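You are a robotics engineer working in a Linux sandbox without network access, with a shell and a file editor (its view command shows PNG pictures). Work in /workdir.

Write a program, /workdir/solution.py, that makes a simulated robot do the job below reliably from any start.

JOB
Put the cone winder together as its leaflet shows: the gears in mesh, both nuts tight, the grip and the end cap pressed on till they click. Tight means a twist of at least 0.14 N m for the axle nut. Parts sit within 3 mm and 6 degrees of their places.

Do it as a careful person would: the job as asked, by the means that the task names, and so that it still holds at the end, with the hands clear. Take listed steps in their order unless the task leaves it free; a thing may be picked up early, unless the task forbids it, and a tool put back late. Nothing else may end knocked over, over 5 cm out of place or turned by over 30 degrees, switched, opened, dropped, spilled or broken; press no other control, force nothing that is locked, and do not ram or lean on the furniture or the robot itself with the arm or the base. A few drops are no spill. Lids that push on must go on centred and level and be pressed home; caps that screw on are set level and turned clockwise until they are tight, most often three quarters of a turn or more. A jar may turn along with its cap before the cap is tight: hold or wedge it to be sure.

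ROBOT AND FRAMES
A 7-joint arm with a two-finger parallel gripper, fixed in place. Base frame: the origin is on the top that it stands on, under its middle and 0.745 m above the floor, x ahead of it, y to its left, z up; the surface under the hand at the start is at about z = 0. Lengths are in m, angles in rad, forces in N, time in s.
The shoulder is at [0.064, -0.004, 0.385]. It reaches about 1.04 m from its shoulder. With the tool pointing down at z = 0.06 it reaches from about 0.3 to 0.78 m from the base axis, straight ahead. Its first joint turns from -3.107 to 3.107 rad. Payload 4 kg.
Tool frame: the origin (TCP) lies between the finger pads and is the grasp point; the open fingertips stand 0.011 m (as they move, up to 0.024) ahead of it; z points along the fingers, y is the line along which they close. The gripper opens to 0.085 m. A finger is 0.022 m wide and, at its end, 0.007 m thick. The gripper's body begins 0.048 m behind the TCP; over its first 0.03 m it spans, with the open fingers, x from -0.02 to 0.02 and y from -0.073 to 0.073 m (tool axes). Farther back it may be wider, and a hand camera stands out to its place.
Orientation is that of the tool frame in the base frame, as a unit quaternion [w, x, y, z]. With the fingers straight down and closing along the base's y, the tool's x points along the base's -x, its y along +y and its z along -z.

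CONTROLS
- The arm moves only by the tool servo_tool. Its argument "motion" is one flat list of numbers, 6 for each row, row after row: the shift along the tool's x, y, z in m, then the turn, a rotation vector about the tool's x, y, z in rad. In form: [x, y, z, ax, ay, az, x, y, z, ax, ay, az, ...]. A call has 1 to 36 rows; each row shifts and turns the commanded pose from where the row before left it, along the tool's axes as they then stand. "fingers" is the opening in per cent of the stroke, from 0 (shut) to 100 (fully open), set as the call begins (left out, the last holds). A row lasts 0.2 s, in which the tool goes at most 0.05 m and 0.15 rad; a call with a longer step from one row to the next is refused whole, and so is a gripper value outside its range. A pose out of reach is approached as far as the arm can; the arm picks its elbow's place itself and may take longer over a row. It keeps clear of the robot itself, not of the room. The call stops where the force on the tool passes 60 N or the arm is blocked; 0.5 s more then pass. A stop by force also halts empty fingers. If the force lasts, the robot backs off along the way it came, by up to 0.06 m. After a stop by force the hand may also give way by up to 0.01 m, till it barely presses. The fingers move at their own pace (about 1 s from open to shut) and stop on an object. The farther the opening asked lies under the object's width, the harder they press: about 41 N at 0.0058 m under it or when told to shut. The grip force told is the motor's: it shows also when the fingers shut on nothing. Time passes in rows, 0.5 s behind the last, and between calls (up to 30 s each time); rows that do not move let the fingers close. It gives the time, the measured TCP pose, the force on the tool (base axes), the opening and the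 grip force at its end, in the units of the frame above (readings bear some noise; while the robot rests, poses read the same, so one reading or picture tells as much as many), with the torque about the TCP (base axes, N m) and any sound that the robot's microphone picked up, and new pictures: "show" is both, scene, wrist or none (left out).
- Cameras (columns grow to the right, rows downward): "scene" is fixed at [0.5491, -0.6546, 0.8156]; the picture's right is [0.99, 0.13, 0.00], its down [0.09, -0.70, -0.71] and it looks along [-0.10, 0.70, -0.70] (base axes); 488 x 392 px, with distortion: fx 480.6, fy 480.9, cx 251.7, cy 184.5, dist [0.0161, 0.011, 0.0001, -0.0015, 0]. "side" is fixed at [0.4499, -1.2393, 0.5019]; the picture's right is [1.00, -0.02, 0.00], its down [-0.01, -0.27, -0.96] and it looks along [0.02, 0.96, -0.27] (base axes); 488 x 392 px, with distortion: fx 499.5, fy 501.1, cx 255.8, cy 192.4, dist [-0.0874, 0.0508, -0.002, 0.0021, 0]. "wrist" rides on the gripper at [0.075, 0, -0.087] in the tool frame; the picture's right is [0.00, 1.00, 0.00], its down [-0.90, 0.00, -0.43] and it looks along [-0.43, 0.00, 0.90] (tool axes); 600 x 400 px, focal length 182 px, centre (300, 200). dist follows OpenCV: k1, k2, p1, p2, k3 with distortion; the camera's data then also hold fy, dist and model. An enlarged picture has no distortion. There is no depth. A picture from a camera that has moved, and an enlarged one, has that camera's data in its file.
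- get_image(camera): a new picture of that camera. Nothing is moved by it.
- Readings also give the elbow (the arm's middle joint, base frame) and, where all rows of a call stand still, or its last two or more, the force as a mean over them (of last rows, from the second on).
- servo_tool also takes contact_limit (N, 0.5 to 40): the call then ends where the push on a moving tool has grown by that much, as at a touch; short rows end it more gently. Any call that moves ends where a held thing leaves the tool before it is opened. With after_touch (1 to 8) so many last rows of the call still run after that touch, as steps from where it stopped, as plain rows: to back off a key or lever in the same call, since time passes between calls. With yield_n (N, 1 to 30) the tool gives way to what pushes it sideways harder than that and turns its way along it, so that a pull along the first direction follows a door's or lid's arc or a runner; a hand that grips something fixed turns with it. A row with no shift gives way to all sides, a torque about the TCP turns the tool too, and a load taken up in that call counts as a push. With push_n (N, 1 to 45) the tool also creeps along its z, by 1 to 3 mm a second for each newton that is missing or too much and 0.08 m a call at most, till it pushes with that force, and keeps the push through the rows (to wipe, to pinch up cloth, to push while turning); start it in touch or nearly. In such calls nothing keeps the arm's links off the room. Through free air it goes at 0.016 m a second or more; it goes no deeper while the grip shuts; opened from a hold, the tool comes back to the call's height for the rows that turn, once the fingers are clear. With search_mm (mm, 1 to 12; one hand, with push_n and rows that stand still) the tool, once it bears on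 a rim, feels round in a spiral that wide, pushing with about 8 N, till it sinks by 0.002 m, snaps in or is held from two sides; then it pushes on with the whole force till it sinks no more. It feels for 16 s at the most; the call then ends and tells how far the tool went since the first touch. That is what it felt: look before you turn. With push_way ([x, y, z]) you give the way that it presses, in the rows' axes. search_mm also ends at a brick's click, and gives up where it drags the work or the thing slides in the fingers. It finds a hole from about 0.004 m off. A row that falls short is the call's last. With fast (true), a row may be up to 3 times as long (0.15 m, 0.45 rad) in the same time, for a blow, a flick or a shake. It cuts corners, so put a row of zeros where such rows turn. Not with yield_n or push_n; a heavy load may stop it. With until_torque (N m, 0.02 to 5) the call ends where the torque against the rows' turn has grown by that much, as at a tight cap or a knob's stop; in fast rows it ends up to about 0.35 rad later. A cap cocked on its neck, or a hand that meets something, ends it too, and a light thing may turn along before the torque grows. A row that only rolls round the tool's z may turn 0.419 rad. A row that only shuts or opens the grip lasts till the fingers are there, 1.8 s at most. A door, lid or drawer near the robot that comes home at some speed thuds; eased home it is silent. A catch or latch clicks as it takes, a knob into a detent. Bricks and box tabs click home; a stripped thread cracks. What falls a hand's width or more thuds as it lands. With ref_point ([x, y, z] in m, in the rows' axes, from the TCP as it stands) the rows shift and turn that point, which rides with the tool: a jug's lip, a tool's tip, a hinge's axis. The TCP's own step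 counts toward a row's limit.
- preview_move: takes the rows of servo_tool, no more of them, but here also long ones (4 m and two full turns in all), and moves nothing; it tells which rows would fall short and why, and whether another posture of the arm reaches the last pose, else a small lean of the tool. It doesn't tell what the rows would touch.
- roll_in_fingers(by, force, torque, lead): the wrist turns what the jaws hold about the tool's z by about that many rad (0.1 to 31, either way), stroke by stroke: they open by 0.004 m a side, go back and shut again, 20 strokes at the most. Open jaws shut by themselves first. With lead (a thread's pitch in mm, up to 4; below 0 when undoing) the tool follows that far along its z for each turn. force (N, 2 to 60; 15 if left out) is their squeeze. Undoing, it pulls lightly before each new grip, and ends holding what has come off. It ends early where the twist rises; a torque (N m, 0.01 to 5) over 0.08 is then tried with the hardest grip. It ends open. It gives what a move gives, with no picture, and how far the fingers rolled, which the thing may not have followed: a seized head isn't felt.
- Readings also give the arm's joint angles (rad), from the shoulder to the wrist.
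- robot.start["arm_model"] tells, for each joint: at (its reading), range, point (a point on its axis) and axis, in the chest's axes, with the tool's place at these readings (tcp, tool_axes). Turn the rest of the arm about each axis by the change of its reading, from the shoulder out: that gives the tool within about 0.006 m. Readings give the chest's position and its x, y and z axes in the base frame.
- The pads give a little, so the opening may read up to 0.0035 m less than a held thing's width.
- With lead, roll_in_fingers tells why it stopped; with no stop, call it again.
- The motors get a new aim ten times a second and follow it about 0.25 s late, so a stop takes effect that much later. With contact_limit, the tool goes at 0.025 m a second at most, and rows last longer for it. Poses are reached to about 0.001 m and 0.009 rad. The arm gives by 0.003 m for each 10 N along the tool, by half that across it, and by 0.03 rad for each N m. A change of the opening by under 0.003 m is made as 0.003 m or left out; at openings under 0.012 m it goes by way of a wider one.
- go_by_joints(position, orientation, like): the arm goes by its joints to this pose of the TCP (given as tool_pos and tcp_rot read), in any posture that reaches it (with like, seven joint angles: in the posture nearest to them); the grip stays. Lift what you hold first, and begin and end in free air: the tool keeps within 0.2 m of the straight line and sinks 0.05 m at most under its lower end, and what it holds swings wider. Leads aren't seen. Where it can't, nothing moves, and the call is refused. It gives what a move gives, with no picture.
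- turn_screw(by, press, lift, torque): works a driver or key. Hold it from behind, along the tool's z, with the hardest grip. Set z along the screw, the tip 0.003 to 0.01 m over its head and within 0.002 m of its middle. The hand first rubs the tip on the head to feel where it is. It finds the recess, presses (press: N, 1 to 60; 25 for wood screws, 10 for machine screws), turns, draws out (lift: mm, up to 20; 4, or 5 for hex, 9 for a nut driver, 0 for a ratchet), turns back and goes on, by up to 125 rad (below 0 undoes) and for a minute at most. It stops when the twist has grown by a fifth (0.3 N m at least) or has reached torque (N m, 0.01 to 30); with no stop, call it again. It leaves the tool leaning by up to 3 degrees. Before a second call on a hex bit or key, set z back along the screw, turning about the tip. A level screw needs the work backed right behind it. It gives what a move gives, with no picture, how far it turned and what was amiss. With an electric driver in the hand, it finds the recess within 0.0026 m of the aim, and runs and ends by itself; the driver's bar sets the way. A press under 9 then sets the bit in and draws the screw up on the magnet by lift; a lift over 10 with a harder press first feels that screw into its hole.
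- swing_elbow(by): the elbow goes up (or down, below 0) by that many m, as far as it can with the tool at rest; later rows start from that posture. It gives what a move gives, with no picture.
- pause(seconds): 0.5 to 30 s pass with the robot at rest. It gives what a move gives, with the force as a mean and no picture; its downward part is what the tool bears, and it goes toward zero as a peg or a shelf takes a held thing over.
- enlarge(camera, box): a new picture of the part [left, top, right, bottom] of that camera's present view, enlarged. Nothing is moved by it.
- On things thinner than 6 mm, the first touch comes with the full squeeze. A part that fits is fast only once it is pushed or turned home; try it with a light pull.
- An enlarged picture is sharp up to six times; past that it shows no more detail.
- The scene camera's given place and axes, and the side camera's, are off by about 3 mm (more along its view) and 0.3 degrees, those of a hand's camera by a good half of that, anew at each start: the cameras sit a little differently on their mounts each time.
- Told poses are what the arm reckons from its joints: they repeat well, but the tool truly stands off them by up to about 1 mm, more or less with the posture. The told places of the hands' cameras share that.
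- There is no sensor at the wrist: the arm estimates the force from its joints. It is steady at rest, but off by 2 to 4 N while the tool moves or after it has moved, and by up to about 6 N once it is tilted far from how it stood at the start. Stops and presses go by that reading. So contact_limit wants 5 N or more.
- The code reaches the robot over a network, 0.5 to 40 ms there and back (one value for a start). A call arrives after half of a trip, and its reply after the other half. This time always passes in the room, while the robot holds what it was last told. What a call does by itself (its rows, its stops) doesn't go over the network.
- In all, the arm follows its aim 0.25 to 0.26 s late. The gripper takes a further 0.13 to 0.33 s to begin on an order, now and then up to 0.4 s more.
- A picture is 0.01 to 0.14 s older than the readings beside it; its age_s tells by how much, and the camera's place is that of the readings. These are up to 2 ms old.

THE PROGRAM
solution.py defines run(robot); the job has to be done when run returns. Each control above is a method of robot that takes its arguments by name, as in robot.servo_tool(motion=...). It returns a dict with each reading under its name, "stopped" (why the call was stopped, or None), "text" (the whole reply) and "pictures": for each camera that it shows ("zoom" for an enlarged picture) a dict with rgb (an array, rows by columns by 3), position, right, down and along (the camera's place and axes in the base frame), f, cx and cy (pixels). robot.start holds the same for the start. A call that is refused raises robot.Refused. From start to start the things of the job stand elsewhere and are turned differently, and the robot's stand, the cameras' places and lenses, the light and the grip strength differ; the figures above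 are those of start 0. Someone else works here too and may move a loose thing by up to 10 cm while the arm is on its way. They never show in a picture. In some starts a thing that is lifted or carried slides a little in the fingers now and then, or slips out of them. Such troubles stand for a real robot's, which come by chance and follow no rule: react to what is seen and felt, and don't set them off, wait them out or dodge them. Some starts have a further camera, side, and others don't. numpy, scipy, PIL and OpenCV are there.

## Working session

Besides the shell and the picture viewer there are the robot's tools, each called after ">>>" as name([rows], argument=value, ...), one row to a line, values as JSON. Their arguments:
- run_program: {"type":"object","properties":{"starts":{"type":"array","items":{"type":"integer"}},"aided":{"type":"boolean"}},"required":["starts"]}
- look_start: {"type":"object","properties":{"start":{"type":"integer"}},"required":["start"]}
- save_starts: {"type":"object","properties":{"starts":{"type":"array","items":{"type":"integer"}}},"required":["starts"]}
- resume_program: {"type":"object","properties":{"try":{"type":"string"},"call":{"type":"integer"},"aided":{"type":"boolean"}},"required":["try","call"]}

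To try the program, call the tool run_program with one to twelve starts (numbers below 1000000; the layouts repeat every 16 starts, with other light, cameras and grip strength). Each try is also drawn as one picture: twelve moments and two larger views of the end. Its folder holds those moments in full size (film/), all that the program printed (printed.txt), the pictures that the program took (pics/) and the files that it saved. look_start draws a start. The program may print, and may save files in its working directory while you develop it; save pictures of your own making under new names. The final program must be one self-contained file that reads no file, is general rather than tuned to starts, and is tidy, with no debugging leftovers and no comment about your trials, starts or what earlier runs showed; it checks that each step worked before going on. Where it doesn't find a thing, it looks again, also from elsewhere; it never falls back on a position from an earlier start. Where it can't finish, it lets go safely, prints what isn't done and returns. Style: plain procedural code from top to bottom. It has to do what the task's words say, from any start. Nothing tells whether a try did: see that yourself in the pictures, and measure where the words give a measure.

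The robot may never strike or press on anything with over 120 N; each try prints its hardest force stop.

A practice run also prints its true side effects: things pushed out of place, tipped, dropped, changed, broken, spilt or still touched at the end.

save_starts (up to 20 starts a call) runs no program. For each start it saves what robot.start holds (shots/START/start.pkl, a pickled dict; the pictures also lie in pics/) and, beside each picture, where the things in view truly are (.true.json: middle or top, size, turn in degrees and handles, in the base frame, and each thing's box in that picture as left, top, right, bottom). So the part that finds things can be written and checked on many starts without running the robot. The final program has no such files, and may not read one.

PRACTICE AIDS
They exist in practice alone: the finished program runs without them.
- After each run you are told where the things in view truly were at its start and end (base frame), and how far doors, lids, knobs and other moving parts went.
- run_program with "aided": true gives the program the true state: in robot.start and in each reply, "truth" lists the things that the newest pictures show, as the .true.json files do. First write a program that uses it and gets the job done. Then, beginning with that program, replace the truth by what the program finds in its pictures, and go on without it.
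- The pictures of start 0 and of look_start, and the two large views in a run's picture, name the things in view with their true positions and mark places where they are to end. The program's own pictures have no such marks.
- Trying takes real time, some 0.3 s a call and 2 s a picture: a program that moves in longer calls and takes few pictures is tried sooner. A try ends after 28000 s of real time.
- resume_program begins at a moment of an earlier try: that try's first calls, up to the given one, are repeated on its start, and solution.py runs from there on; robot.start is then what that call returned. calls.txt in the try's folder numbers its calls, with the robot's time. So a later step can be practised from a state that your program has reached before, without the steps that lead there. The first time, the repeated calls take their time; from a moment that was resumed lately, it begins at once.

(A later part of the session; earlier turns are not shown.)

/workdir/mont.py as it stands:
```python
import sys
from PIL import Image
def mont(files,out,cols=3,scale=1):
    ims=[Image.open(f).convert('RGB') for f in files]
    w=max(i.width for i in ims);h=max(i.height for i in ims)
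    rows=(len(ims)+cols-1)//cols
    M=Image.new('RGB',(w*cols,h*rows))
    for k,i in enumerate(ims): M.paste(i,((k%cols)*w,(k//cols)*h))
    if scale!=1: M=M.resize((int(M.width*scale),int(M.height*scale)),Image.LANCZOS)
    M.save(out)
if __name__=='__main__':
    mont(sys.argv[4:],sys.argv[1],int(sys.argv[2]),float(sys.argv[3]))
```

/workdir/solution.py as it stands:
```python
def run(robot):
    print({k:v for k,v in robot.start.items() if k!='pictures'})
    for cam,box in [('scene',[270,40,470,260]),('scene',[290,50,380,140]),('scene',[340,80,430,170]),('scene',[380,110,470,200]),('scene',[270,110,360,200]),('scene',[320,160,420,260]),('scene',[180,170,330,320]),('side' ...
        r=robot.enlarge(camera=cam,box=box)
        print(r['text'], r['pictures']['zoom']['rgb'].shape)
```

View /workdir/pics/a.png

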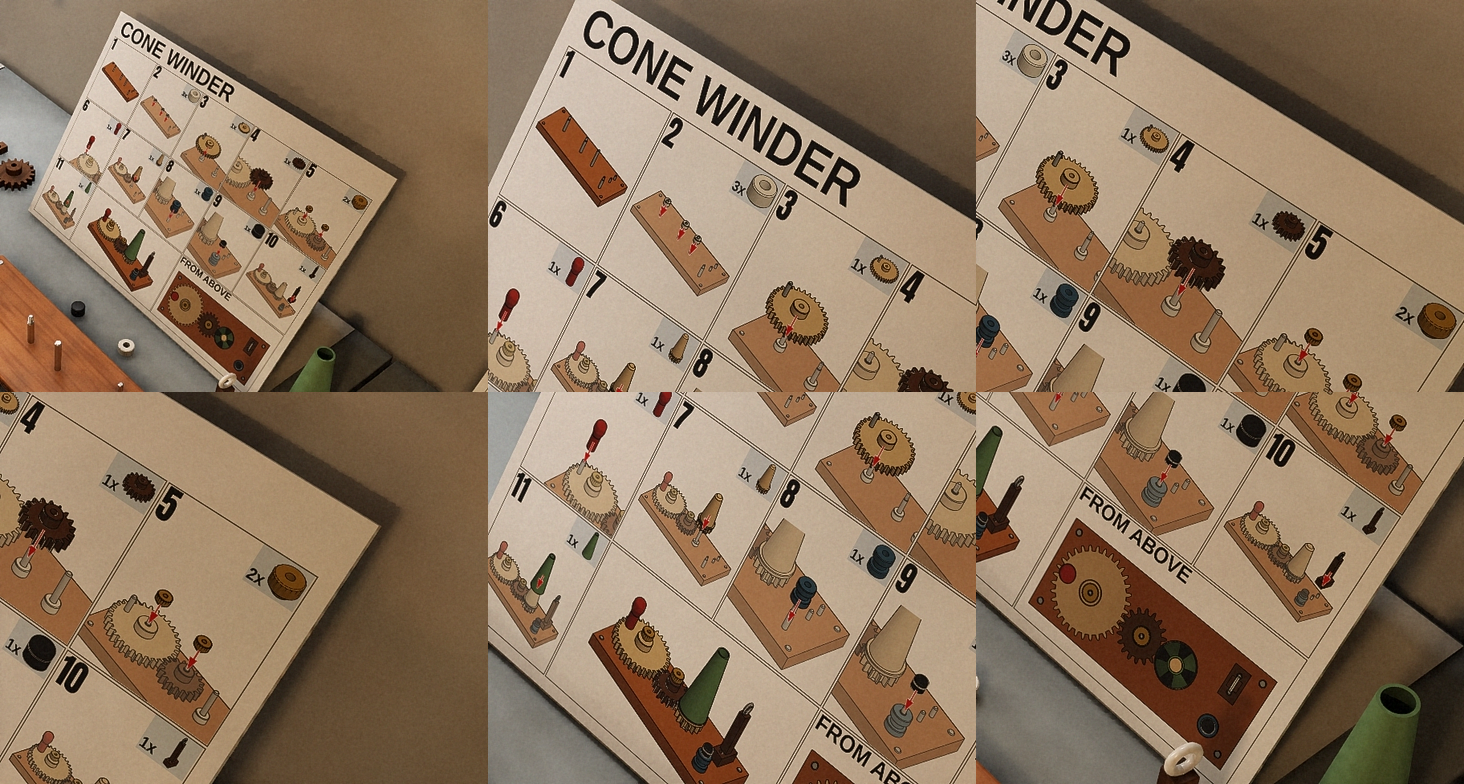

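View /workdir/pics/b.png

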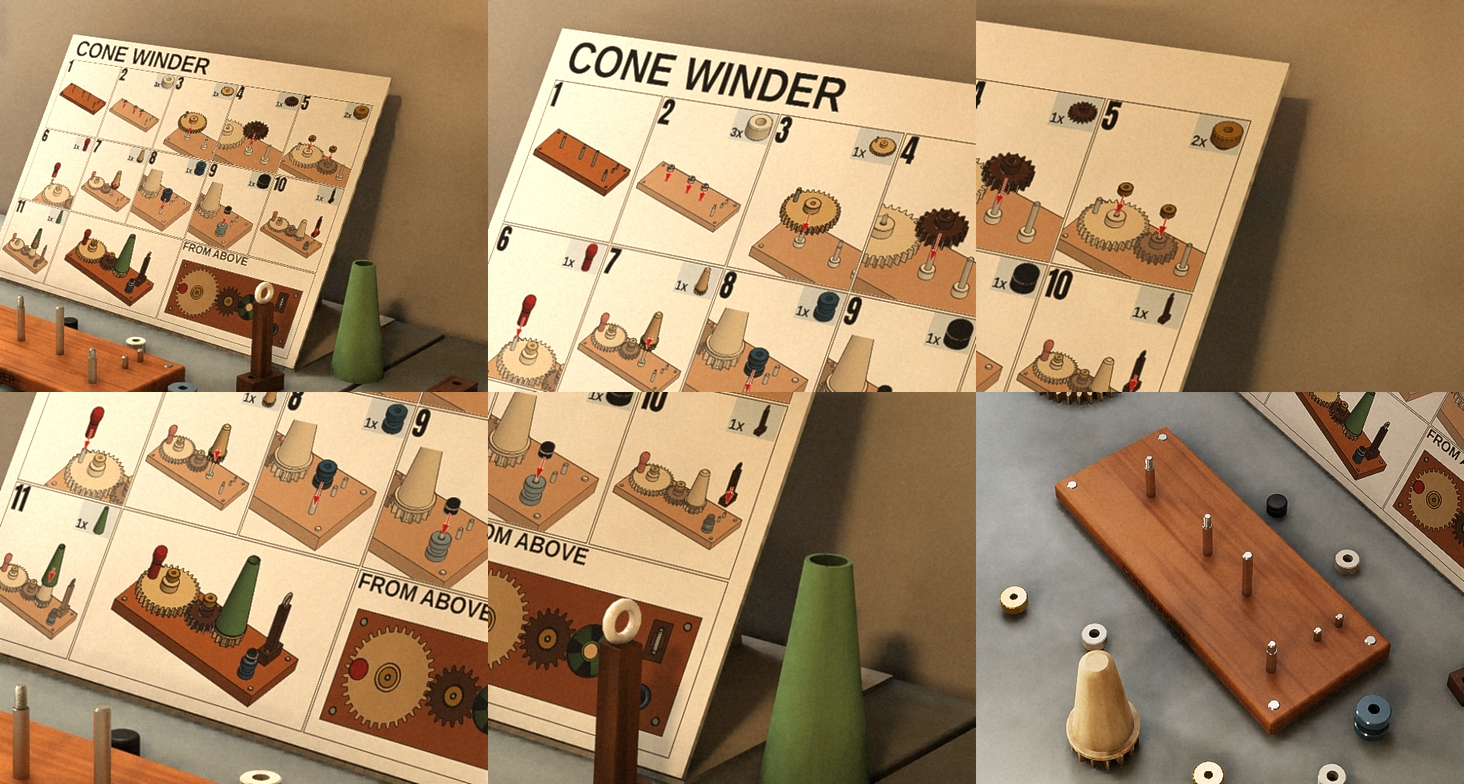

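View /workdir/pics/c.png

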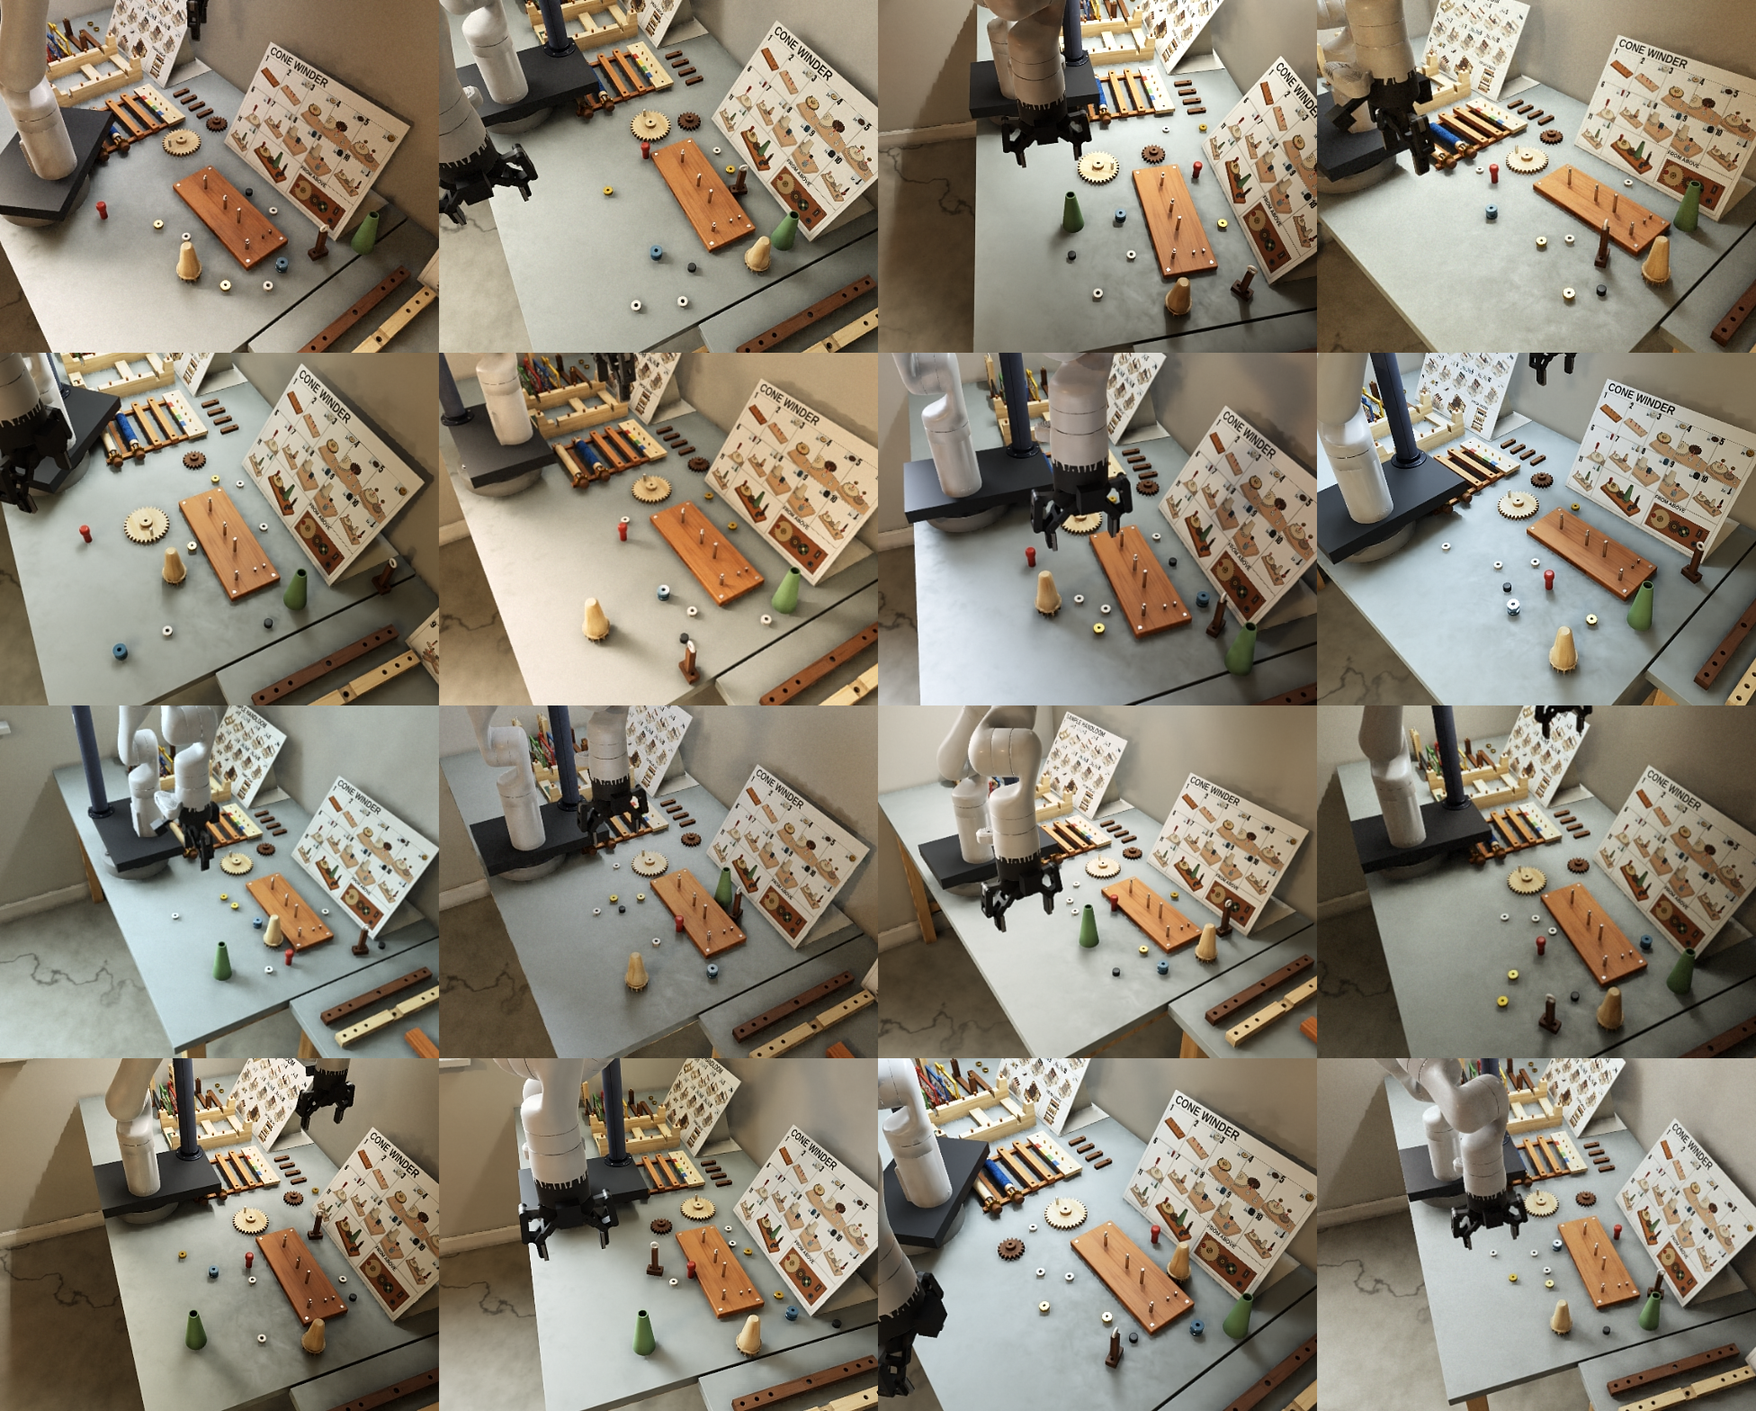

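```bash
cd /workdir; cat > tr.py <<'EOF'
import json,glob,pickle,numpy as np
def truth(s):
    T=[]
    for f in glob.glob(f'shots/{s}/pics/*.true.json'):
        for t in json.load(open(f))['things']:
            if not any(u['name']==t['name'] and np.allclose(u['centre'],t['centre'],atol=.002) for u in T): T.append(t)
    return T
if __name__=='__main__':
    import matplotlib; matplotlib.use('Agg')
EOF
python3 - <<'EOF'
import sys; sys.path.insert(0,'/workdir')
from tr import *
for s in range(16):
    T=truth(s); S=pickle.load(open(f'shots/{s}/start.pkl','rb'))
    print(s,S['tool_pos'],S['tcp_rot'],list(S['pictures']),S['pictures']['scene']['position'],S['pictures']['scene']['f'],S['pictures']['wrist']['f'],S['pictures']['wrist']['rgb'].shape, S['chest position'], np.round(S['chest axes'][0],2))
    print('   ',' '.join(f"{t['name'].split()[-1] if 'gear' not in t['name'].split()[-1] else t['name'].split()[1]}({t['centre'][0]:.2f},{t['centre'][1]:.2f})" for t in T if 'lever' not in t['name']))
    print('   ',set((t['name'],tuple(t['size']),t['tilt']) for t in T)-set((t['name'],tuple(t['size']),t['tilt']) for t in truth(0)))
print(S['pictures']['scene'].keys())
for t in truth(0): print(t)
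EOF
python3 -c "import matplotlib; print(matplotlib.__version__)"; pip list 2>/dev/null; free -g; which gcc
```

```text
0 [0.3475, 0.3209, 0.3065] [0.0, 0.0, 1.0, 0.0] ['scene', 'wrist', 'side'] [ 0.5491 -0.6546  0.8156] 480.6 182.4 (400, 600, 3) [-0.0001, -0.0, 0.3848] [1. 0. 0.]
    collar(0.38,-0.09) collar(0.57,0.01) collar(0.57,-0.19) crank(0.30,0.22) idler(0.39,0.32) spindle(0.41,-0.18) cone(0.78,-0.06) guide(0.68,-0.09) roller(0.60,-0.14) nut(0.49,-0.20) nut(0.31,-0.07) grip(0.17,-0.06) cap(0.51,0.06)
    set()
1 [0.5365, -0.0858, 0.3076] [0.0, 0.0, 1.0, 0.0] ['scene', 'wrist', 'side'] [ 0.9476 -0.011   0.8458] 465.6 182.4 (400, 600, 3) [-0.0, 0.0, 0.385] [1. 0. 0.]
    collar(0.40,0.42) collar(0.67,0.07) collar(0.70,0.16) crank(0.24,0.30) idler(0.28,0.41) spindle(0.70,0.34) cone(0.68,0.42) guide(0.53,0.40) roller(0.59,0.16) nut(0.39,0.12) nut(0.47,0.42) grip(0.33,0.25) cap(0.65,0.21)
    set()
2 [0.5128, 0.0589, 0.2957] [0.0, 0.0, 1.0, 0.0] ['scene', 'wrist', 'side'] [1.0434 0.0604 0.8564] 487.0 182.4 (400, 600, 3) [0.0, -0.0001, 0.3849] [1. 0. 0.]
    collar(0.20,0.39) collar(0.57,0.20) collar(0.64,0.12) crank(0.30,0.18) idler(0.28,0.33) spindle(0.69,0.27) cone(0.46,0.09) guide(0.69,0.41) roller(0.46,0.20) nut(0.21,0.49) nut(0.53,0.43) grip(0.37,0.42) cap(0.54,0.08)
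    set()
3 [-0.0491, -0.4277, 0.2696] [0.0, 0.0, 1.0, 0.0] ['scene', 'wrist', 'side'] [-0.3165 -1.0113  0.6913] 517.3 182.4 (400, 600, 3) [0.0, -0.0001, 0.3849] [ 1. -0.  0.]
    collar(0.21,-0.24) collar(0.20,-0.56) collar(0.43,-0.53) crank(0.33,-0.30) idler(0.45,-0.26) spindle(0.25,-0.74) cone(0.42,-0.70) guide(0.21,-0.64) roller(0.13,-0.39) nut(0.10,-0.66) nut(0.15,-0.53) grip(0.22,-0.30) cap(0.14,-0.69)
    set()
4 [0.3331, -0.3172, 0.3704] [0.001, 0.0, 1.0, 0.0] ['scene', 'wrist', 'side'] [ 0.7361 -0.6642  0.8644] 499.3 182.4 (400, 600, 3) [-0.0003, 0.0001, 0.3849] [1. 0. 0.]
    collar(0.61,-0.02) collar(0.51,0.10) collar(0.50,-0.34) crank(0.34,-0.10) idler(0.37,0.14) spindle(0.46,-0.21) cone(0.72,-0.18) guide(0.89,-0.09) roller(0.43,-0.41) nut(0.44,0.09) nut(0.47,-0.13) grip(0.23,-0.18) cap(0.69,-0.25)
    set()
5 [0.2015, -0.369, 0.3714] [0.0, 0.0, 1.0, 0.001] ['scene', 'wrist', 'side'] [-0.0953 -1.0521  0.7481] 468.0 182.4 (400, 600, 3) [-0.0001, -0.0001, 0.3847] [ 1. -0.  0.]
    collar(0.21,-0.36) collar(0.32,-0.76) collar(0.20,-0.67) crank(0.32,-0.29) idler(0.49,-0.26) spindle(0.02,-0.60) cone(0.38,-0.74) guide(0.13,-0.77) roller(0.17,-0.60) nut(0.42,-0.51) nut(0.44,-0.39) grip(0.18,-0.41) cap(0.16,-0.71) roller(0.17,-0.09)
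    {('bare cloth roller', (0.226, 0.035, 0.035), 9)}
6 [0.5174, 0.167, 0.2832] [0.001, 0.001, 1.0, 0.001] ['scene', 'wrist', 'side'] [1.0123 0.0264 0.741 ] 505.1 182.4 (400, 600, 3) [0.0, -0.0001, 0.385] [1. 0. 0.]
    collar(0.41,0.18) collar(0.45,0.23) collar(0.28,0.41) crank(0.16,0.26) idler(0.09,0.47) spindle(0.40,0.12) cone(0.64,0.42) guide(0.56,0.42) roller(0.50,0.42) nut(0.11,0.36) nut(0.49,0.20) grip(0.27,0.11) cap(0.37,0.41) arm(0.74,0.36) arm(0.80,0.36)
    {('dark swift arm', (0.32, 0.026, 0.02), 0), ('pale swift arm', (0.32, 0.026, 0.02), 0)}
7 [0.1838, 0.4655, 0.3113] [0.0, 0.0, 1.0, 0.0] ['scene', 'wrist', 'side'] [ 0.8586 -0.2629  0.7396] 484.2 182.4 (400, 600, 3) [0.0, -0.0001, 0.3848] [1. 0. 0.]
    collar(0.32,0.14) collar(0.19,0.09) collar(0.37,0.20) crank(0.20,0.32) idler(0.17,0.44) spindle(0.58,0.07) cone(0.63,0.24) guide(0.65,0.42) roller(0.43,0.08) nut(0.31,0.41) nut(0.57,0.17) grip(0.44,0.18) cap(0.38,0.11) leaflet(0.43,0.56)
    {('cone winder leaflet', (0.42, 0.193, 0.265), 0)}
8 [0.037, -0.4584, 0.3254] [0.0, 0.0, 1.0, 0.0] ['scene', 'wrist', 'side'] [-0.2873 -1.2968  1.0202] 550.1 182.4 (400, 600, 3) [-0.0001, 0.0, 0.3849] [ 1. -0.  0.]
    collar(0.02,-0.32) collar(0.42,-0.49) collar(0.16,-0.60) crank(0.28,-0.18) idler(0.41,-0.15) spindle(0.22,-0.52) cone(0.05,-0.56) guide(0.42,-0.65) roller(0.21,-0.45) nut(0.18,-0.31) nut(0.19,-0.35) grip(0.22,-0.60) cap(0.48,-0.67)
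    set()
9 [0.4273, 0.1135, 0.3305] [0.0, 0.0, 1.0, 0.0] ['scene', 'wrist', 'side'] [ 1.1971 -0.1866  0.9461] 550.1 182.4 (400, 600, 3) [0.0, -0.0001, 0.3846] [1. 0. 0.]
    collar(0.48,0.18) collar(0.17,0.21) collar(0.32,0.09) crank(0.21,0.30) idler(0.17,0.47) spindle(0.56,0.09) cone(0.43,0.41) guide(0.50,0.41) roller(0.63,0.25) nut(0.33,0.21) nut(0.29,0.15) grip(0.47,0.25) cap(0.34,0.15)
    set()
10 [0.5739, -0.0886, 0.2683] [0.0, 0.0, 1.0, 0.0] ['scene', 'wrist', 'side'] [ 1.2446 -0.353   0.8446] 550.1 182.4 (400, 600, 3) [0.0001, -0.0001, 0.3848] [1. 0. 0.]
    collar(0.32,0.15) collar(0.21,0.22) collar(0.27,0.17) crank(0.18,0.33) idler(0.17,0.46) spindle(0.64,0.33) cone(0.44,0.13) guide(0.60,0.43) roller(0.62,0.22) nut(0.41,0.42) nut(0.55,0.22) grip(0.37,0.25) cap(0.57,0.12)
    set()
11 [0.1412, 0.4191, 0.3515] [0.001, -0.001, 1.0, 0.0] ['scene', 'wrist', 'side'] [ 1.046  -0.0839  0.7707] 467.2 182.4 (400, 600, 3) [0.0, -0.0, 0.3847] [1. 0. 0.]
    collar(0.36,0.15) collar(0.40,0.22) collar(0.45,0.24) crank(0.26,0.26) idler(0.26,0.41) spindle(0.70,0.24) cone(0.70,0.41) guide(0.66,0.12) roller(0.58,0.41) nut(0.53,0.10) nut(0.58,0.06) grip(0.49,0.19) cap(0.63,0.20) top(0.03,0.41)
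    {('castle top', (0.212, 0.056, 0.021), 0)}
12 [0.2233, 0.4524, 0.3139] [0.0, 0.0, 1.0, 0.001] ['scene', 'wrist', 'side'] [ 1.0053 -0.0893  0.8593] 454.6 182.4 (400, 600, 3) [0.0, -0.0001, 0.3848] [1. 0. 0.]
    collar(0.42,0.20) collar(0.58,0.15) collar(0.49,0.42) crank(0.21,0.28) idler(0.16,0.44) spindle(0.63,0.26) cone(0.53,0.01) guide(0.33,0.43) roller(0.36,0.11) nut(0.15,0.53) nut(0.27,0.05) grip(0.36,0.21) cap(0.55,0.41) leaflet(0.43,0.56)
    {('cone winder leaflet', (0.42, 0.193, 0.265), 0)}
13 [0.5427, -0.0267, 0.3181] [0.0, 0.0, 1.0, 0.0] ['scene', 'wrist', 'side'] [ 1.0566 -0.0378  0.7782] 459.5 182.4 (400, 600, 3) [-0.0, 0.0001, 0.3849] [1. 0. 0.]
    collar(0.40,0.20) collar(0.32,0.40) collar(0.26,0.42) crank(0.14,0.37) idler(0.18,0.23) spindle(0.62,0.29) cone(0.55,0.08) guide(0.35,0.17) roller(0.58,0.43) nut(0.36,0.42) nut(0.52,0.43) grip(0.39,0.25) cap(0.63,0.51)
    set()
14 [0.2912, -0.4586, 0.2648] [-0.002, -0.004, 1.0, -0.001] ['scene', 'wrist', 'side'] [ 0.5756 -0.7166  0.8258] 509.9 182.4 (400, 600, 3) [0.0001, 0.0001, 0.3849] [1. 0. 0.]
    collar(0.34,-0.11) collar(0.41,-0.11) collar(0.28,0.02) crank(0.35,0.08) idler(0.25,-0.06) spindle(0.64,-0.06) cone(0.77,-0.18) guide(0.53,-0.29) roller(0.69,-0.20) nut(0.50,-0.20) nut(0.37,-0.20) grip(0.58,0.03) cap(0.56,-0.24)
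    set()
15 [0.5436, 0.0223, 0.3052] [0.001, -0.001, 1.0, 0.0] ['scene', 'wrist', 'side'] [ 1.2114 -0.0869  1.0376] 550.1 182.4 (400, 600, 3) [0.0, -0.0001, 0.3846] [1. 0. 0.]
    collar(0.43,0.18) collar(0.36,0.17) collar(0.33,0.06) crank(0.18,0.24) idler(0.20,0.38) spindle(0.60,0.16) cone(0.66,0.37) guide(0.59,0.42) roller(0.36,0.23) nut(0.43,0.09) nut(0.48,0.17) grip(0.37,0.41) cap(0.65,0.26)
    set()
dict_keys(['position', 'right', 'down', 'along', 'f', 'cx', 'cy', 'fy', 'dist', 'model', 'age_s', 'rgb'])
{'name': 'white spacer collar', 'centre': [0.38, -0.091, 0.005], 'size': [0.02, 0.019, 0.01], 'yaw': -36.0, 'tilt': 0, 'foot_top_z': [0.0, 0.01], 'box': [104, 162, 118, 172]}
{'name': 'white spacer collar', 'centre': [0.572, 0.012, 0.005], 'size': [0.02, 0.019, 0.01], 'yaw': -102.0, 'tilt': 0, 'foot_top_z': [0.0, 0.01], 'box': [178, 234, 187, 242]}
{'name': 'white spacer collar', 'centre': [0.574, -0.189, 0.005], 'size': [0.02, 0.019, 0.01], 'yaw': 50.0, 'tilt': 0, 'foot_top_z': [0.0, 0.01], 'box': [101, 235, 112, 243]}
{'name': 'large crank gear', 'centre': [0.302, 0.223, 0.018], 'size': [0.108, 0.108, 0.036], 'yaw': 44.0, 'tilt': 0, 'foot_top_z': [0.0, 0.036], 'box': [222, 97, 278, 156]}
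{'name': 'dark idler gear', 'centre': [0.387, 0.317, 0.012], 'size': [0.063, 0.063, 0.024], 'yaw': 64.0, 'tilt': 0, 'foot_top_z': [0.0, 0.024], 'box': [284, 155, 313, 185]}
{'name': 'geared spindle', 'centre': [0.406, -0.177, 0.05], 'size': [0.054, 0.051, 0.099], 'yaw': 29.0, 'tilt': 0, 'foot_top_z': [0.0, 0.099], 'box': [14, 166, 92, 200]}
{'name': 'empty green card cone', 'centre': [0.777, -0.055, 0.055], 'size': [0.051, 0.051, 0.11], 'yaw': -144.0, 'tilt': 0, 'foot_top_z': [0.0, 0.11]}
{'name': 'yarn guide', 'centre': [0.678, -0.093, 0.053], 'size': [0.022, 0.04, 0.106], 'yaw': 123.0, 'tilt': 0, 'foot_top_z': [0.0, 0.106], 'box': [141, 261, 166, 284]}
{'name': 'blue tension roller', 'centre': [0.6, -0.139, 0.012], 'size': [0.026, 0.025, 0.024], 'yaw': -106.0, 'tilt': 0, 'foot_top_z': [0.0, 0.024], 'box': [118, 242, 136, 255]}
{'name': 'axle nut', 'centre': [0.486, -0.202, 0.007], 'size': [0.022, 0.021, 0.013], 'yaw': -87.0, 'tilt': 0, 'foot_top_z': [0.0, 0.013], 'box': [76, 205, 90, 215]}
{'name': 'axle nut', 'centre': [0.31, -0.067, 0.007], 'size': [0.022, 0.021, 0.013], 'yaw': -91.0, 'tilt': 0, 'foot_top_z': [0.0, 0.013], 'box': [98, 127, 113, 139]}
{'name': 'red crank grip', 'centre': [0.174, -0.056, 0.024], 'size': [0.023, 0.023, 0.048], 'yaw': -151.0, 'tilt': 0, 'foot_top_z': [0.0, 0.048], 'box': [39, 29, 86, 54]}
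{'name': 'black end cap', 'centre': [0.508, 0.064, 0.007], 'size': [0.018, 0.018, 0.013], 'yaw': -5.0, 'tilt': 0, 'foot_top_z': [0.0, 0.013], 'box': [192, 213, 201, 222]}
{'name': 'shaft lever', 'centre': [0.344, 0.363, 0.006], 'size': [0.014, 0.054, 0.012], 'yaw': -45.0, 'tilt': 0, 'foot_top_z': [0.0, 0.012], 'box': [309, 138, 332, 162]}
{'name': 'shaft lever', 'centre': [0.313, 0.394, 0.006], 'size': [0.014, 0.054, 0.012], 'yaw': -45.0, 'tilt': 0, 'foot_top_z': [0.0, 0.012], 'box': [325, 121, 348, 147]}
{'name': 'shaft lever', 'centre': [0.282, 0.425, 0.006], 'size': [0.014, 0.054, 0.012], 'yaw': -45.0, 'tilt': 0, 'foot_top_z': [0.0, 0.012], 'box': [342, 103, 366, 131]}
               total        used        free      shared  buff/cache   available
Mem:               3           0           3           0           0           3
Swap:              0           0           0Traceback (most recent call last):
  File "<string>", line 1, in <module>
    import matplotlib; print(matplotlib.__version__)
    ^^^^^^^^^^^^^^^^^
ModuleNotFoundError: No module named 'matplotlib'
which: no gcc in (/usr/local/sbin:/usr/local/bin:/usr/sbin:/usr/bin:/sbin:/bin)
```

>>> look_start(start=1)

```text
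clock: 0.0
tool_pos: [0.5365, -0.0858, 0.3076]
tcp_rot: [0.0, 0.0, 1.0, 0.0]
wrist_force: [0.0, 0.0, 0.0]
moment: [0.0, 0.0, 0.0]
finger_gap: 0.0852
gripper_force: 0.0
joint angles: [0.367, 0.614, 0.904, 1.546, -0.503, 1.229, -2.52]
elbow: [0.293, 0.0808, 0.7261]
chest position: [-0.0, 0.0, 0.385]
chest axes: [[1.0, 0.0, 0.0], [0.0, 1.0, 0.0], [0.0, 0.0, 1.0]]
pictures: runs/003_start1/pics/000_scene.png, runs/003_start1/pics/000_wrist.png, runs/003_start1/pics/000_side.png
```

View /workdir/runs/002_start0/film.png

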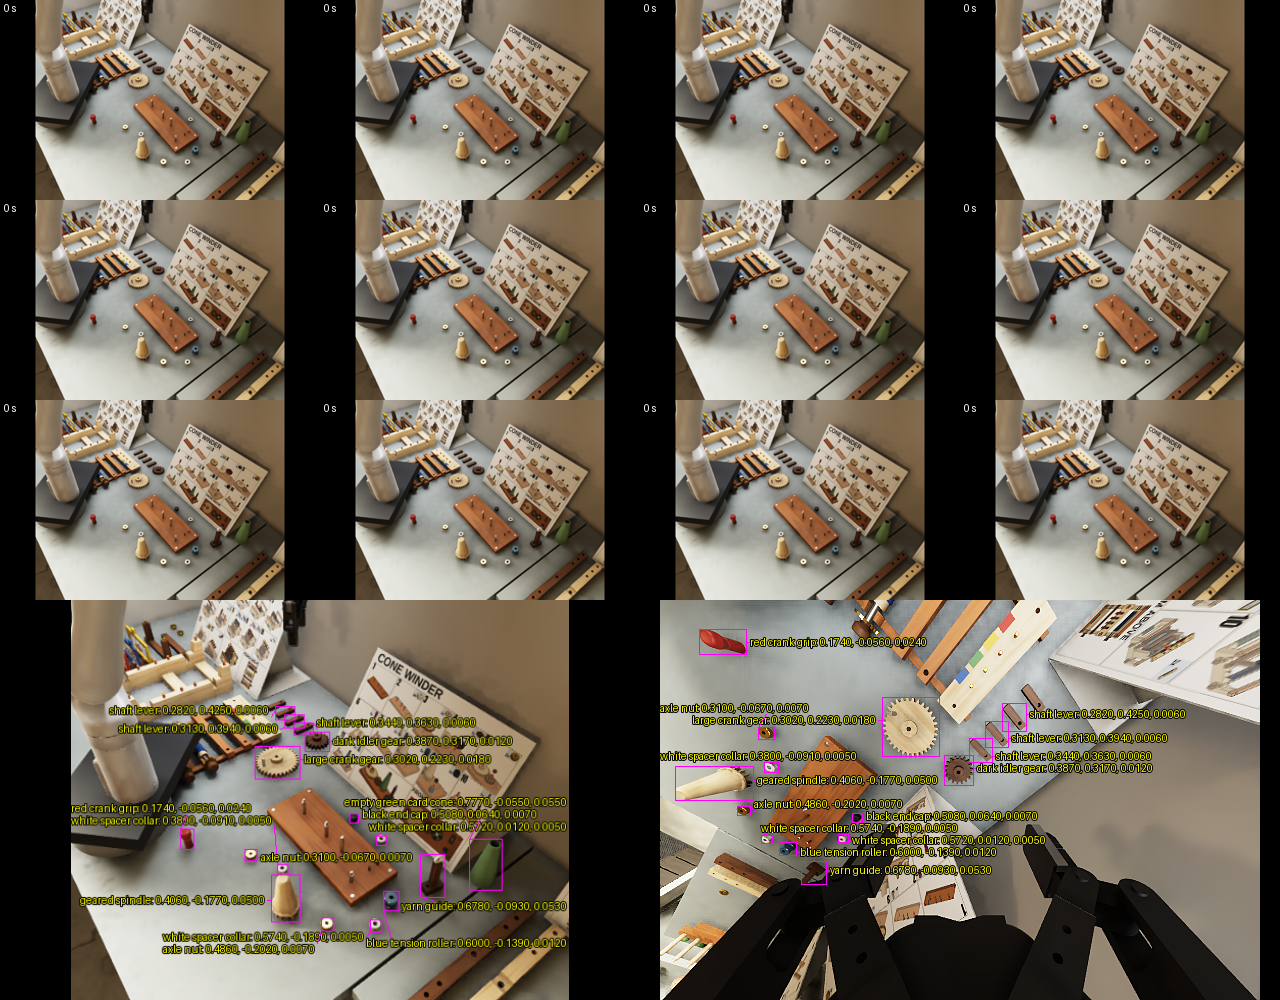

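```bash
mkdir -p /workdir/dev; cd /workdir; cat > dev/lib0.py <<'EOF'
import numpy as np, cv2, pickle, time, os
from scipy.spatial.transform import Rotation as Rot
S = {}
def rot_of(r):
    w,x,y,z = r['tcp_rot']; return Rot.from_quat([x,y,z,w]).as_matrix()
def down(yaw, tilt=0.):
    # tool x points along the bearing yaw
    c,s=np.cos(yaw),np.sin(yaw)
    return np.array([[c,s,0],[s,-c,0],[0,0,-1.]])@Rot.from_rotvec([0,tilt,0]).as_matrix()
def keep(r):
    S['r']=r; return r
def move(robot,p,R=None,step=.045,turn=.14,**kw):
    r=S['r']; p0=np.array(r['tool_pos']); R0=rot_of(r)
    if R is None: R=R0
    p=np.array(p,float)
    rv=Rot.from_matrix(R0.T@R).as_rotvec()
    n=max(1,int(np.ceil(max(np.linalg.norm(p-p0)/step,np.linalg.norm(rv)/turn))))
    rows=[]
    for i in range(n):
        Ri=R0@Rot.from_rotvec(rv*i/n).as_matrix()
        rows.append(list(Ri.T@(p-p0)/n)+list(rv/n))
    for k in range(0,n,36):
        r=keep(robot.servo_tool(motion=[float(v) for row in rows[k:k+36] for v in row],**kw))
    return r
def project(c,P):
    d=np.atleast_2d(P)-np.array(c['position'])
    z=d@np.array(c['along'])
    return np.stack([c['cx']+c['f']*(d@np.array(c['right']))/z,c['cy']+c['f']*(d@np.array(c['down']))/z],-1)
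def wrist_cam(r):
    R=rot_of(r);p=np.array(r['tool_pos'])
    return dict(position=p+R@[.0739,0,-.087],right=R@[0,1,0],down=R@[-.9016,0,-.4325],along=R@[-.4325,0,.9016],f=182.4,cx=300,cy=200)
def zoom(robot,P,k=6):
    u,v=project(wrist_cam(S['r']),P)[0]
    w,h=300/k,200/k
    u=np.clip(u,w,600-w);v=np.clip(v,h,400-h)
    return robot.enlarge(camera='wrist',box=[float(u-w),float(v-h),float(u+w),float(v+h)])
def brief(r):
    return ' | '.join(l for l in r['text'].split('\n') if not l.startswith(('chest','elbow')))
EOF
cat > dev/e1.py <<'EOF'
def run(robot):
    keep(robot.start)
    print(os.getcwd(), os.listdir('.'), os.path.exists('/workdir/dev'))
    T={}
    for t in robot.start['truth']: T.setdefault(t['name'],np.array(t['centre']))
    t0=time.time()
    print(brief(move(robot,[.45,0,.25],down(np.pi),show='wrist')),time.time()-t0)
    for n in ['white spacer collar','large crank gear','dark idler gear','geared spindle','empty green card cone','yarn guide','blue tension roller','axle nut','red crank grip','black end cap']:
        P=T[n]
        if n=='red crank grip': p=P+[.14,0,0]
        elif n in('empty green card cone','yarn guide'): p=P+[-.07,-.0,0]
        elif n=='black end cap': p=P+[-.05,0,0]
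        else: p=P+[-.02,0,0]
        p[2]=.16
        r=move(robot,p,down(np.pi))
        print(n,p,brief(r),time.time()-t0)
        z=zoom(robot,P,6 if P[2]<.015 else 4); print(z['text'],{k:v for k,v in z['pictures']['zoom'].items() if k!='rgb'},z.keys(),time.time()-t0)
EOF
cat dev/lib0.py dev/e1.py > solution.py
```

```text
(no output)
```

>>> run_program(starts=[0], aided=true)

```text
start 0: the program ran to its end; ended at 23 s after 21 calls; force stops 0; side effects: none; picture: runs/004_start0/film.png
truly, at the start (base frame, m): white spacer collar middle [0.38, -0.091, 0.005], turned -36.0 degrees; white spacer collar middle [0.572, 0.012, 0.005], turned -102.0 degrees; white spacer collar middle [0.574, -0.189, 0.005], turned 50.0 degrees; large crank gear middle [0.302, 0.223, 0.018], turned 44.0 degrees; dark idler gear middle [0.387, 0.317, 0.012], turned 64.0 degrees; geared spindle middle [0.406, -0.177, 0.05], turned 29.0 degrees; empty green card cone middle [0.777, -0.055, 0.055], turned -144.0 degrees; yarn guide middle [0.678, -0.093, 0.053], turned 123.0 degrees; blue tension roller middle [0.6, -0.139, 0.012], turned -106.0 degrees; axle nut middle [0.486, -0.202, 0.007], turned -87.0 degrees; axle nut middle [0.31, -0.067, 0.007], turned -91.0 degrees; red crank grip middle [0.174, -0.056, 0.024], turned -151.0 degrees; black end cap middle [0.508, 0.064, 0.007], turned -5.0 degrees; shaft lever middle [0.344, 0.363, 0.006], turned -45.0 degrees; shaft lever middle [0.313, 0.394, 0.006], turned -45.0 degrees; shaft lever middle [0.282, 0.425, 0.006], turned -45.0 degrees
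truly, at the end (base frame, m): white spacer collar middle [0.38, -0.091, 0.005], turned -36.0 degrees; white spacer collar middle [0.572, 0.012, 0.005], turned -102.0 degrees; white spacer collar middle [0.574, -0.189, 0.005], turned 50.0 degrees; large crank gear middle [0.302, 0.223, 0.018], turned 44.0 degrees; dark idler gear middle [0.387, 0.317, 0.012], turned 64.0 degrees; geared spindle middle [0.406, -0.177, 0.05], turned 29.0 degrees; empty green card cone middle [0.777, -0.055, 0.055], turned -144.0 degrees; yarn guide middle [0.678, -0.093, 0.053], turned 123.0 degrees; blue tension roller middle [0.6, -0.139, 0.012], turned -106.0 degrees; axle nut middle [0.486, -0.202, 0.007], turned -87.0 degrees; axle nut middle [0.31, -0.067, 0.007], turned -91.0 degrees; red crank grip middle [0.174, -0.056, 0.024], turned -151.0 degrees; black end cap middle [0.508, 0.064, 0.007], turned -5.0 degrees; cone winder leaflet middle [0.635, 0.162, 0.133], turned -45.0 degrees; shaft lever middle [0.344, 0.363, 0.006], turned -45.0 degrees; shaft lever middle [0.313, 0.394, 0.006], turned -45.0 degrees
': 1094.1, 'cx': 301.2, 'cy': 274.7, 'age_s': 0.036} dict_keys(['stopped', 'text', '6.00 times; it has an f, cx and cy of its own', 'truth', 'pictures']) 16.269763469696045
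axle nut [ 0.466 -0.202  0.16 ] clock: 19.1 | tool_pos: [0.4651, -0.2019, 0.1597] | tcp_rot: [0.001, 0.0, 1.0, 0.001] | wrist_force: [-0.2, -2.4, -0.5] | moment: [0.29, 0.01, 0.0] | finger_gap: 0.0851 | gripper_force: 0.1 | joint angles: [-0.983, 0.85, -0.834, 1.794, 0.806, 0.878, 2.906] | joints allow a turn about the tool's z of: [6.283, -0.349] 16.809952974319458
6.00 times; it has an f, cx and cy of its own {'position': array([ 0.3909, -0.2025,  0.2467]), 'right': array([2.0e-04, 1.0e+00, 1.7e-03]), 'down': array([ 9.013e-01, -9.000e-04,  4.333e-01]), 'along': array([ 0.4333,  0.0014, -0.9013]), 'f': 1094.1, 'cx': 301.8, 'cy': 278.9, 'age_s': 0.039} dict_keys(['stopped', 'text', '6.00 times; it has an f, cx and cy of its own', 'truth', 'pictures']) 17.27121925354004
red crank grip [ 0.314 -0.056  0.16 ] clock: 20.7 | tool_pos: [0.3143, -0.0546, 0.1603] | tcp_rot: [0.001, 0.001, 1.0, -0.004] | wrist_force: [1.8, -2.4, -2.1] | moment: [0.19, 0.22, 0.16] | finger_gap: 0.0851 | gripper_force: 0.1 | joint angles: [-0.791, 0.552, -0.78, 2.416, 0.925, 0.49, 2.368] | joints allow a turn about the tool's z of: [6.283, -1.047] 17.972712755203247
4.00 times; it has an f, cx and cy of its own {'position': array([ 0.2401, -0.0541,  0.2475]), 'right': array([ 0.0022,  1.    , -0.0082]), 'down': array([0.9013, 0.0014, 0.4331]), 'along': array([ 0.4331, -0.0084, -0.9013]), 'f': 729.8, 'cx': 302.4, 'cy': 800.0, 'age_s': 0.041} dict_keys(['stopped', 'text', '4.00 times; it has an f, cx and cy of its own', 'truth', 'pictures']) 18.43926739692688
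black end cap [0.458 0.064 0.16 ] clock: 23.0 | tool_pos: [0.4583, 0.0623, 0.1593] | tcp_rot: [-0.003, 0.002, 1.0, 0.003] | wrist_force: [0.9, -1.7, -1.8] | moment: [0.18, 0.15, 0.09] | finger_gap: 0.0851 | gripper_force: 0.1 | joint angles: [-0.386, 0.764, -0.805, 1.96, 0.789, 0.768, 2.253] | joints allow a turn about the tool's z of: [6.283, -1.222] 19.923480987548828
6.00 times; it has an f, cx and cy of its own {'position': array([0.3845, 0.0613, 0.2471]), 'right': array([0.0025, 1.    , 0.0052]), 'down': array([ 0.9039, -0.0045,  0.4277]), 'along': array([ 0.4278,  0.0037, -0.9039]), 'f': 1094.1, 'cx': 295.8, 'cy': 163.7, 'age_s': 0.034} dict_keys(['stopped', 'text', '6.00 times; it has an f, cx and cy of its own', 'truth', 'pictures']) 20.47791814804077
```

```bash
cd /workdir; cut -c1-330 runs/004_start0/printed.txt | grep -v '^[46].00 times'; ls runs/004_start0/pics; python3 mont.py pics/a.png 3 1 runs/004_start0/pics/*_zoom.png runs/004_start0/pics/001_wrist.png
```

```text
/workdir/runs/004_start0 ['.link', 'solution.py', 'printed.txt', 'pics'] True
clock: 2.9 | tool_pos: [0.4505, 0.0006, 0.2508] | tcp_rot: [0.001, 0.0, 1.0, 0.0] | wrist_force: [-1.4, -2.0, -2.5] | moment: [0.0, -0.3, -0.03] | finger_gap: 0.0851 | gripper_force: 0.1 | joint angles: [-0.148, 0.401, -0.195, 1.923, 0.105, 0.826, 3.039] | joints allow a turn about the tool's z of: [6.283, -1.047] 3.047476530075
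white spacer collar [ 0.36  -0.091  0.16 ] clock: 5.0 | tool_pos: [0.3599, -0.0919, 0.1589] | tcp_rot: [0.0, 0.0, 1.0, 0.0] | wrist_force: [3.6, -1.3, -0.4] | moment: [0.07, 0.45, 0.17] | finger_gap: 0.0851 | gripper_force: 0.1 | joint angles: [-0.709, 0.55, -0.545, 2.257, 0.625, 0.482, 2.805] | joints allow a turn about the too
large crank gear [0.282 0.223 0.16 ] clock: 7.3 | tool_pos: [0.2822, 0.2237, 0.1601] | tcp_rot: [0.0, 0.0, 1.0, -0.001] | wrist_force: [2.5, -3.3, -0.5] | moment: [0.42, 0.3, 0.05] | finger_gap: 0.0851 | gripper_force: 0.0 | joint angles: [0.442, 0.529, -0.457, 2.251, 0.524, 0.463, 1.822] | joints allow a turn about the tool's z
dark idler gear [0.367 0.317 0.16 ] clock: 8.6 | tool_pos: [0.3673, 0.317, 0.1602] | tcp_rot: [-0.001, 0.0, 1.0, -0.001] | wrist_force: [2.0, -1.4, -1.0] | moment: [0.19, 0.24, 0.03] | finger_gap: 0.0851 | gripper_force: 0.1 | joint angles: [0.482, 0.709, -0.476, 1.838, 0.473, 0.712, 1.916] | joints allow a turn about the tool's
geared spindle [ 0.386 -0.177  0.16 ] clock: 12.1 | tool_pos: [0.3859, -0.1764, 0.1574] | tcp_rot: [0.0, -0.001, 1.0, 0.003] | wrist_force: [2.5, -2.5, -2.0] | moment: [0.38, 0.31, 0.0] | finger_gap: 0.0851 | gripper_force: 0.0 | joint angles: [-1.056, 0.724, -0.805, 2.07, 0.822, 0.703, 2.85] | joints allow a turn about the tool
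empty green card cone [ 0.707 -0.055  0.16 ] clock: 15.0 | tool_pos: [0.7069, -0.0577, 0.1608] | tcp_rot: [-0.001, -0.001, 1.0, 0.0] | wrist_force: [2.1, -2.2, -2.6] | moment: [0.31, 0.32, 0.03] | finger_gap: 0.0851 | gripper_force: 0.0 | joint angles: [-0.354, 1.155, -0.756, 0.929, 0.716, 1.276, 2.887] | joints allow a turn abo
yarn guide [ 0.608 -0.093  0.16 ] clock: 16.9 | tool_pos: [0.6087, -0.0905, 0.1593] | tcp_rot: [0.001, 0.004, 1.0, -0.002] | wrist_force: [1.4, -1.6, -1.8] | moment: [0.14, 0.16, 0.11] | finger_gap: 0.0851 | gripper_force: 0.1 | joint angles: [-0.552, 0.983, -0.761, 1.4, 0.728, 1.049, 2.784] | joints allow a turn about the tool'
blue tension roller [ 0.58  -0.139  0.16 ] clock: 18.0 | tool_pos: [0.5803, -0.1395, 0.16] | tcp_rot: [0.0, -0.004, 1.0, 0.002] | wrist_force: [0.7, -4.5, 0.3] | moment: [0.54, 0.13, 0.01] | finger_gap: 0.0851 | gripper_force: 0.0 | joint angles: [-0.677, 0.958, -0.777, 1.47, 0.733, 1.019, 2.871] | joints allow a turn about the 
axle nut [ 0.466 -0.202  0.16 ] clock: 19.1 | tool_pos: [0.4651, -0.2019, 0.1597] | tcp_rot: [0.001, 0.0, 1.0, 0.001] | wrist_force: [-0.2, -2.4, -0.5] | moment: [0.29, 0.01, 0.0] | finger_gap: 0.0851 | gripper_force: 0.1 | joint angles: [-0.983, 0.85, -0.834, 1.794, 0.806, 0.878, 2.906] | joints allow a turn about the tool's z 
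red crank grip [ 0.314 -0.056  0.16 ] clock: 20.7 | tool_pos: [0.3143, -0.0546, 0.1603] | tcp_rot: [0.001, 0.001, 1.0, -0.004] | wrist_force: [1.8, -2.4, -2.1] | moment: [0.19, 0.22, 0.16] | finger_gap: 0.0851 | gripper_force: 0.1 | joint angles: [-0.791, 0.552, -0.78, 2.416, 0.925, 0.49, 2.368] | joints allow a turn about the t
black end cap [0.458 0.064 0.16 ] clock: 23.0 | tool_pos: [0.4583, 0.0623, 0.1593] | tcp_rot: [-0.003, 0.002, 1.0, 0.003] | wrist_force: [0.9, -1.7, -1.8] | moment: [0.18, 0.15, 0.09] | finger_gap: 0.0851 | gripper_force: 0.1 | joint angles: [-0.386, 0.764, -0.805, 1.96, 0.789, 0.768, 2.253] | joints allow a turn about the tool'
000_scene.json
000_scene.png
000_side.json
000_side.png
000_wrist.json
000_wrist.png
001_wrist.json
001_wrist.png
003_zoom.json
003_zoom.png
006_zoom.json
006_zoom.png
008_zoom.json
008_zoom.png
011_zoom.json
011_zoom.png
013_zoom.json
013_zoom.png
015_zoom.json
015_zoom.png
018_zoom.json
018_zoom.png
020_zoom.json
020_zoom.png
022_zoom.json
022_zoom.png
024_zoom.json
024_zoom.png
```

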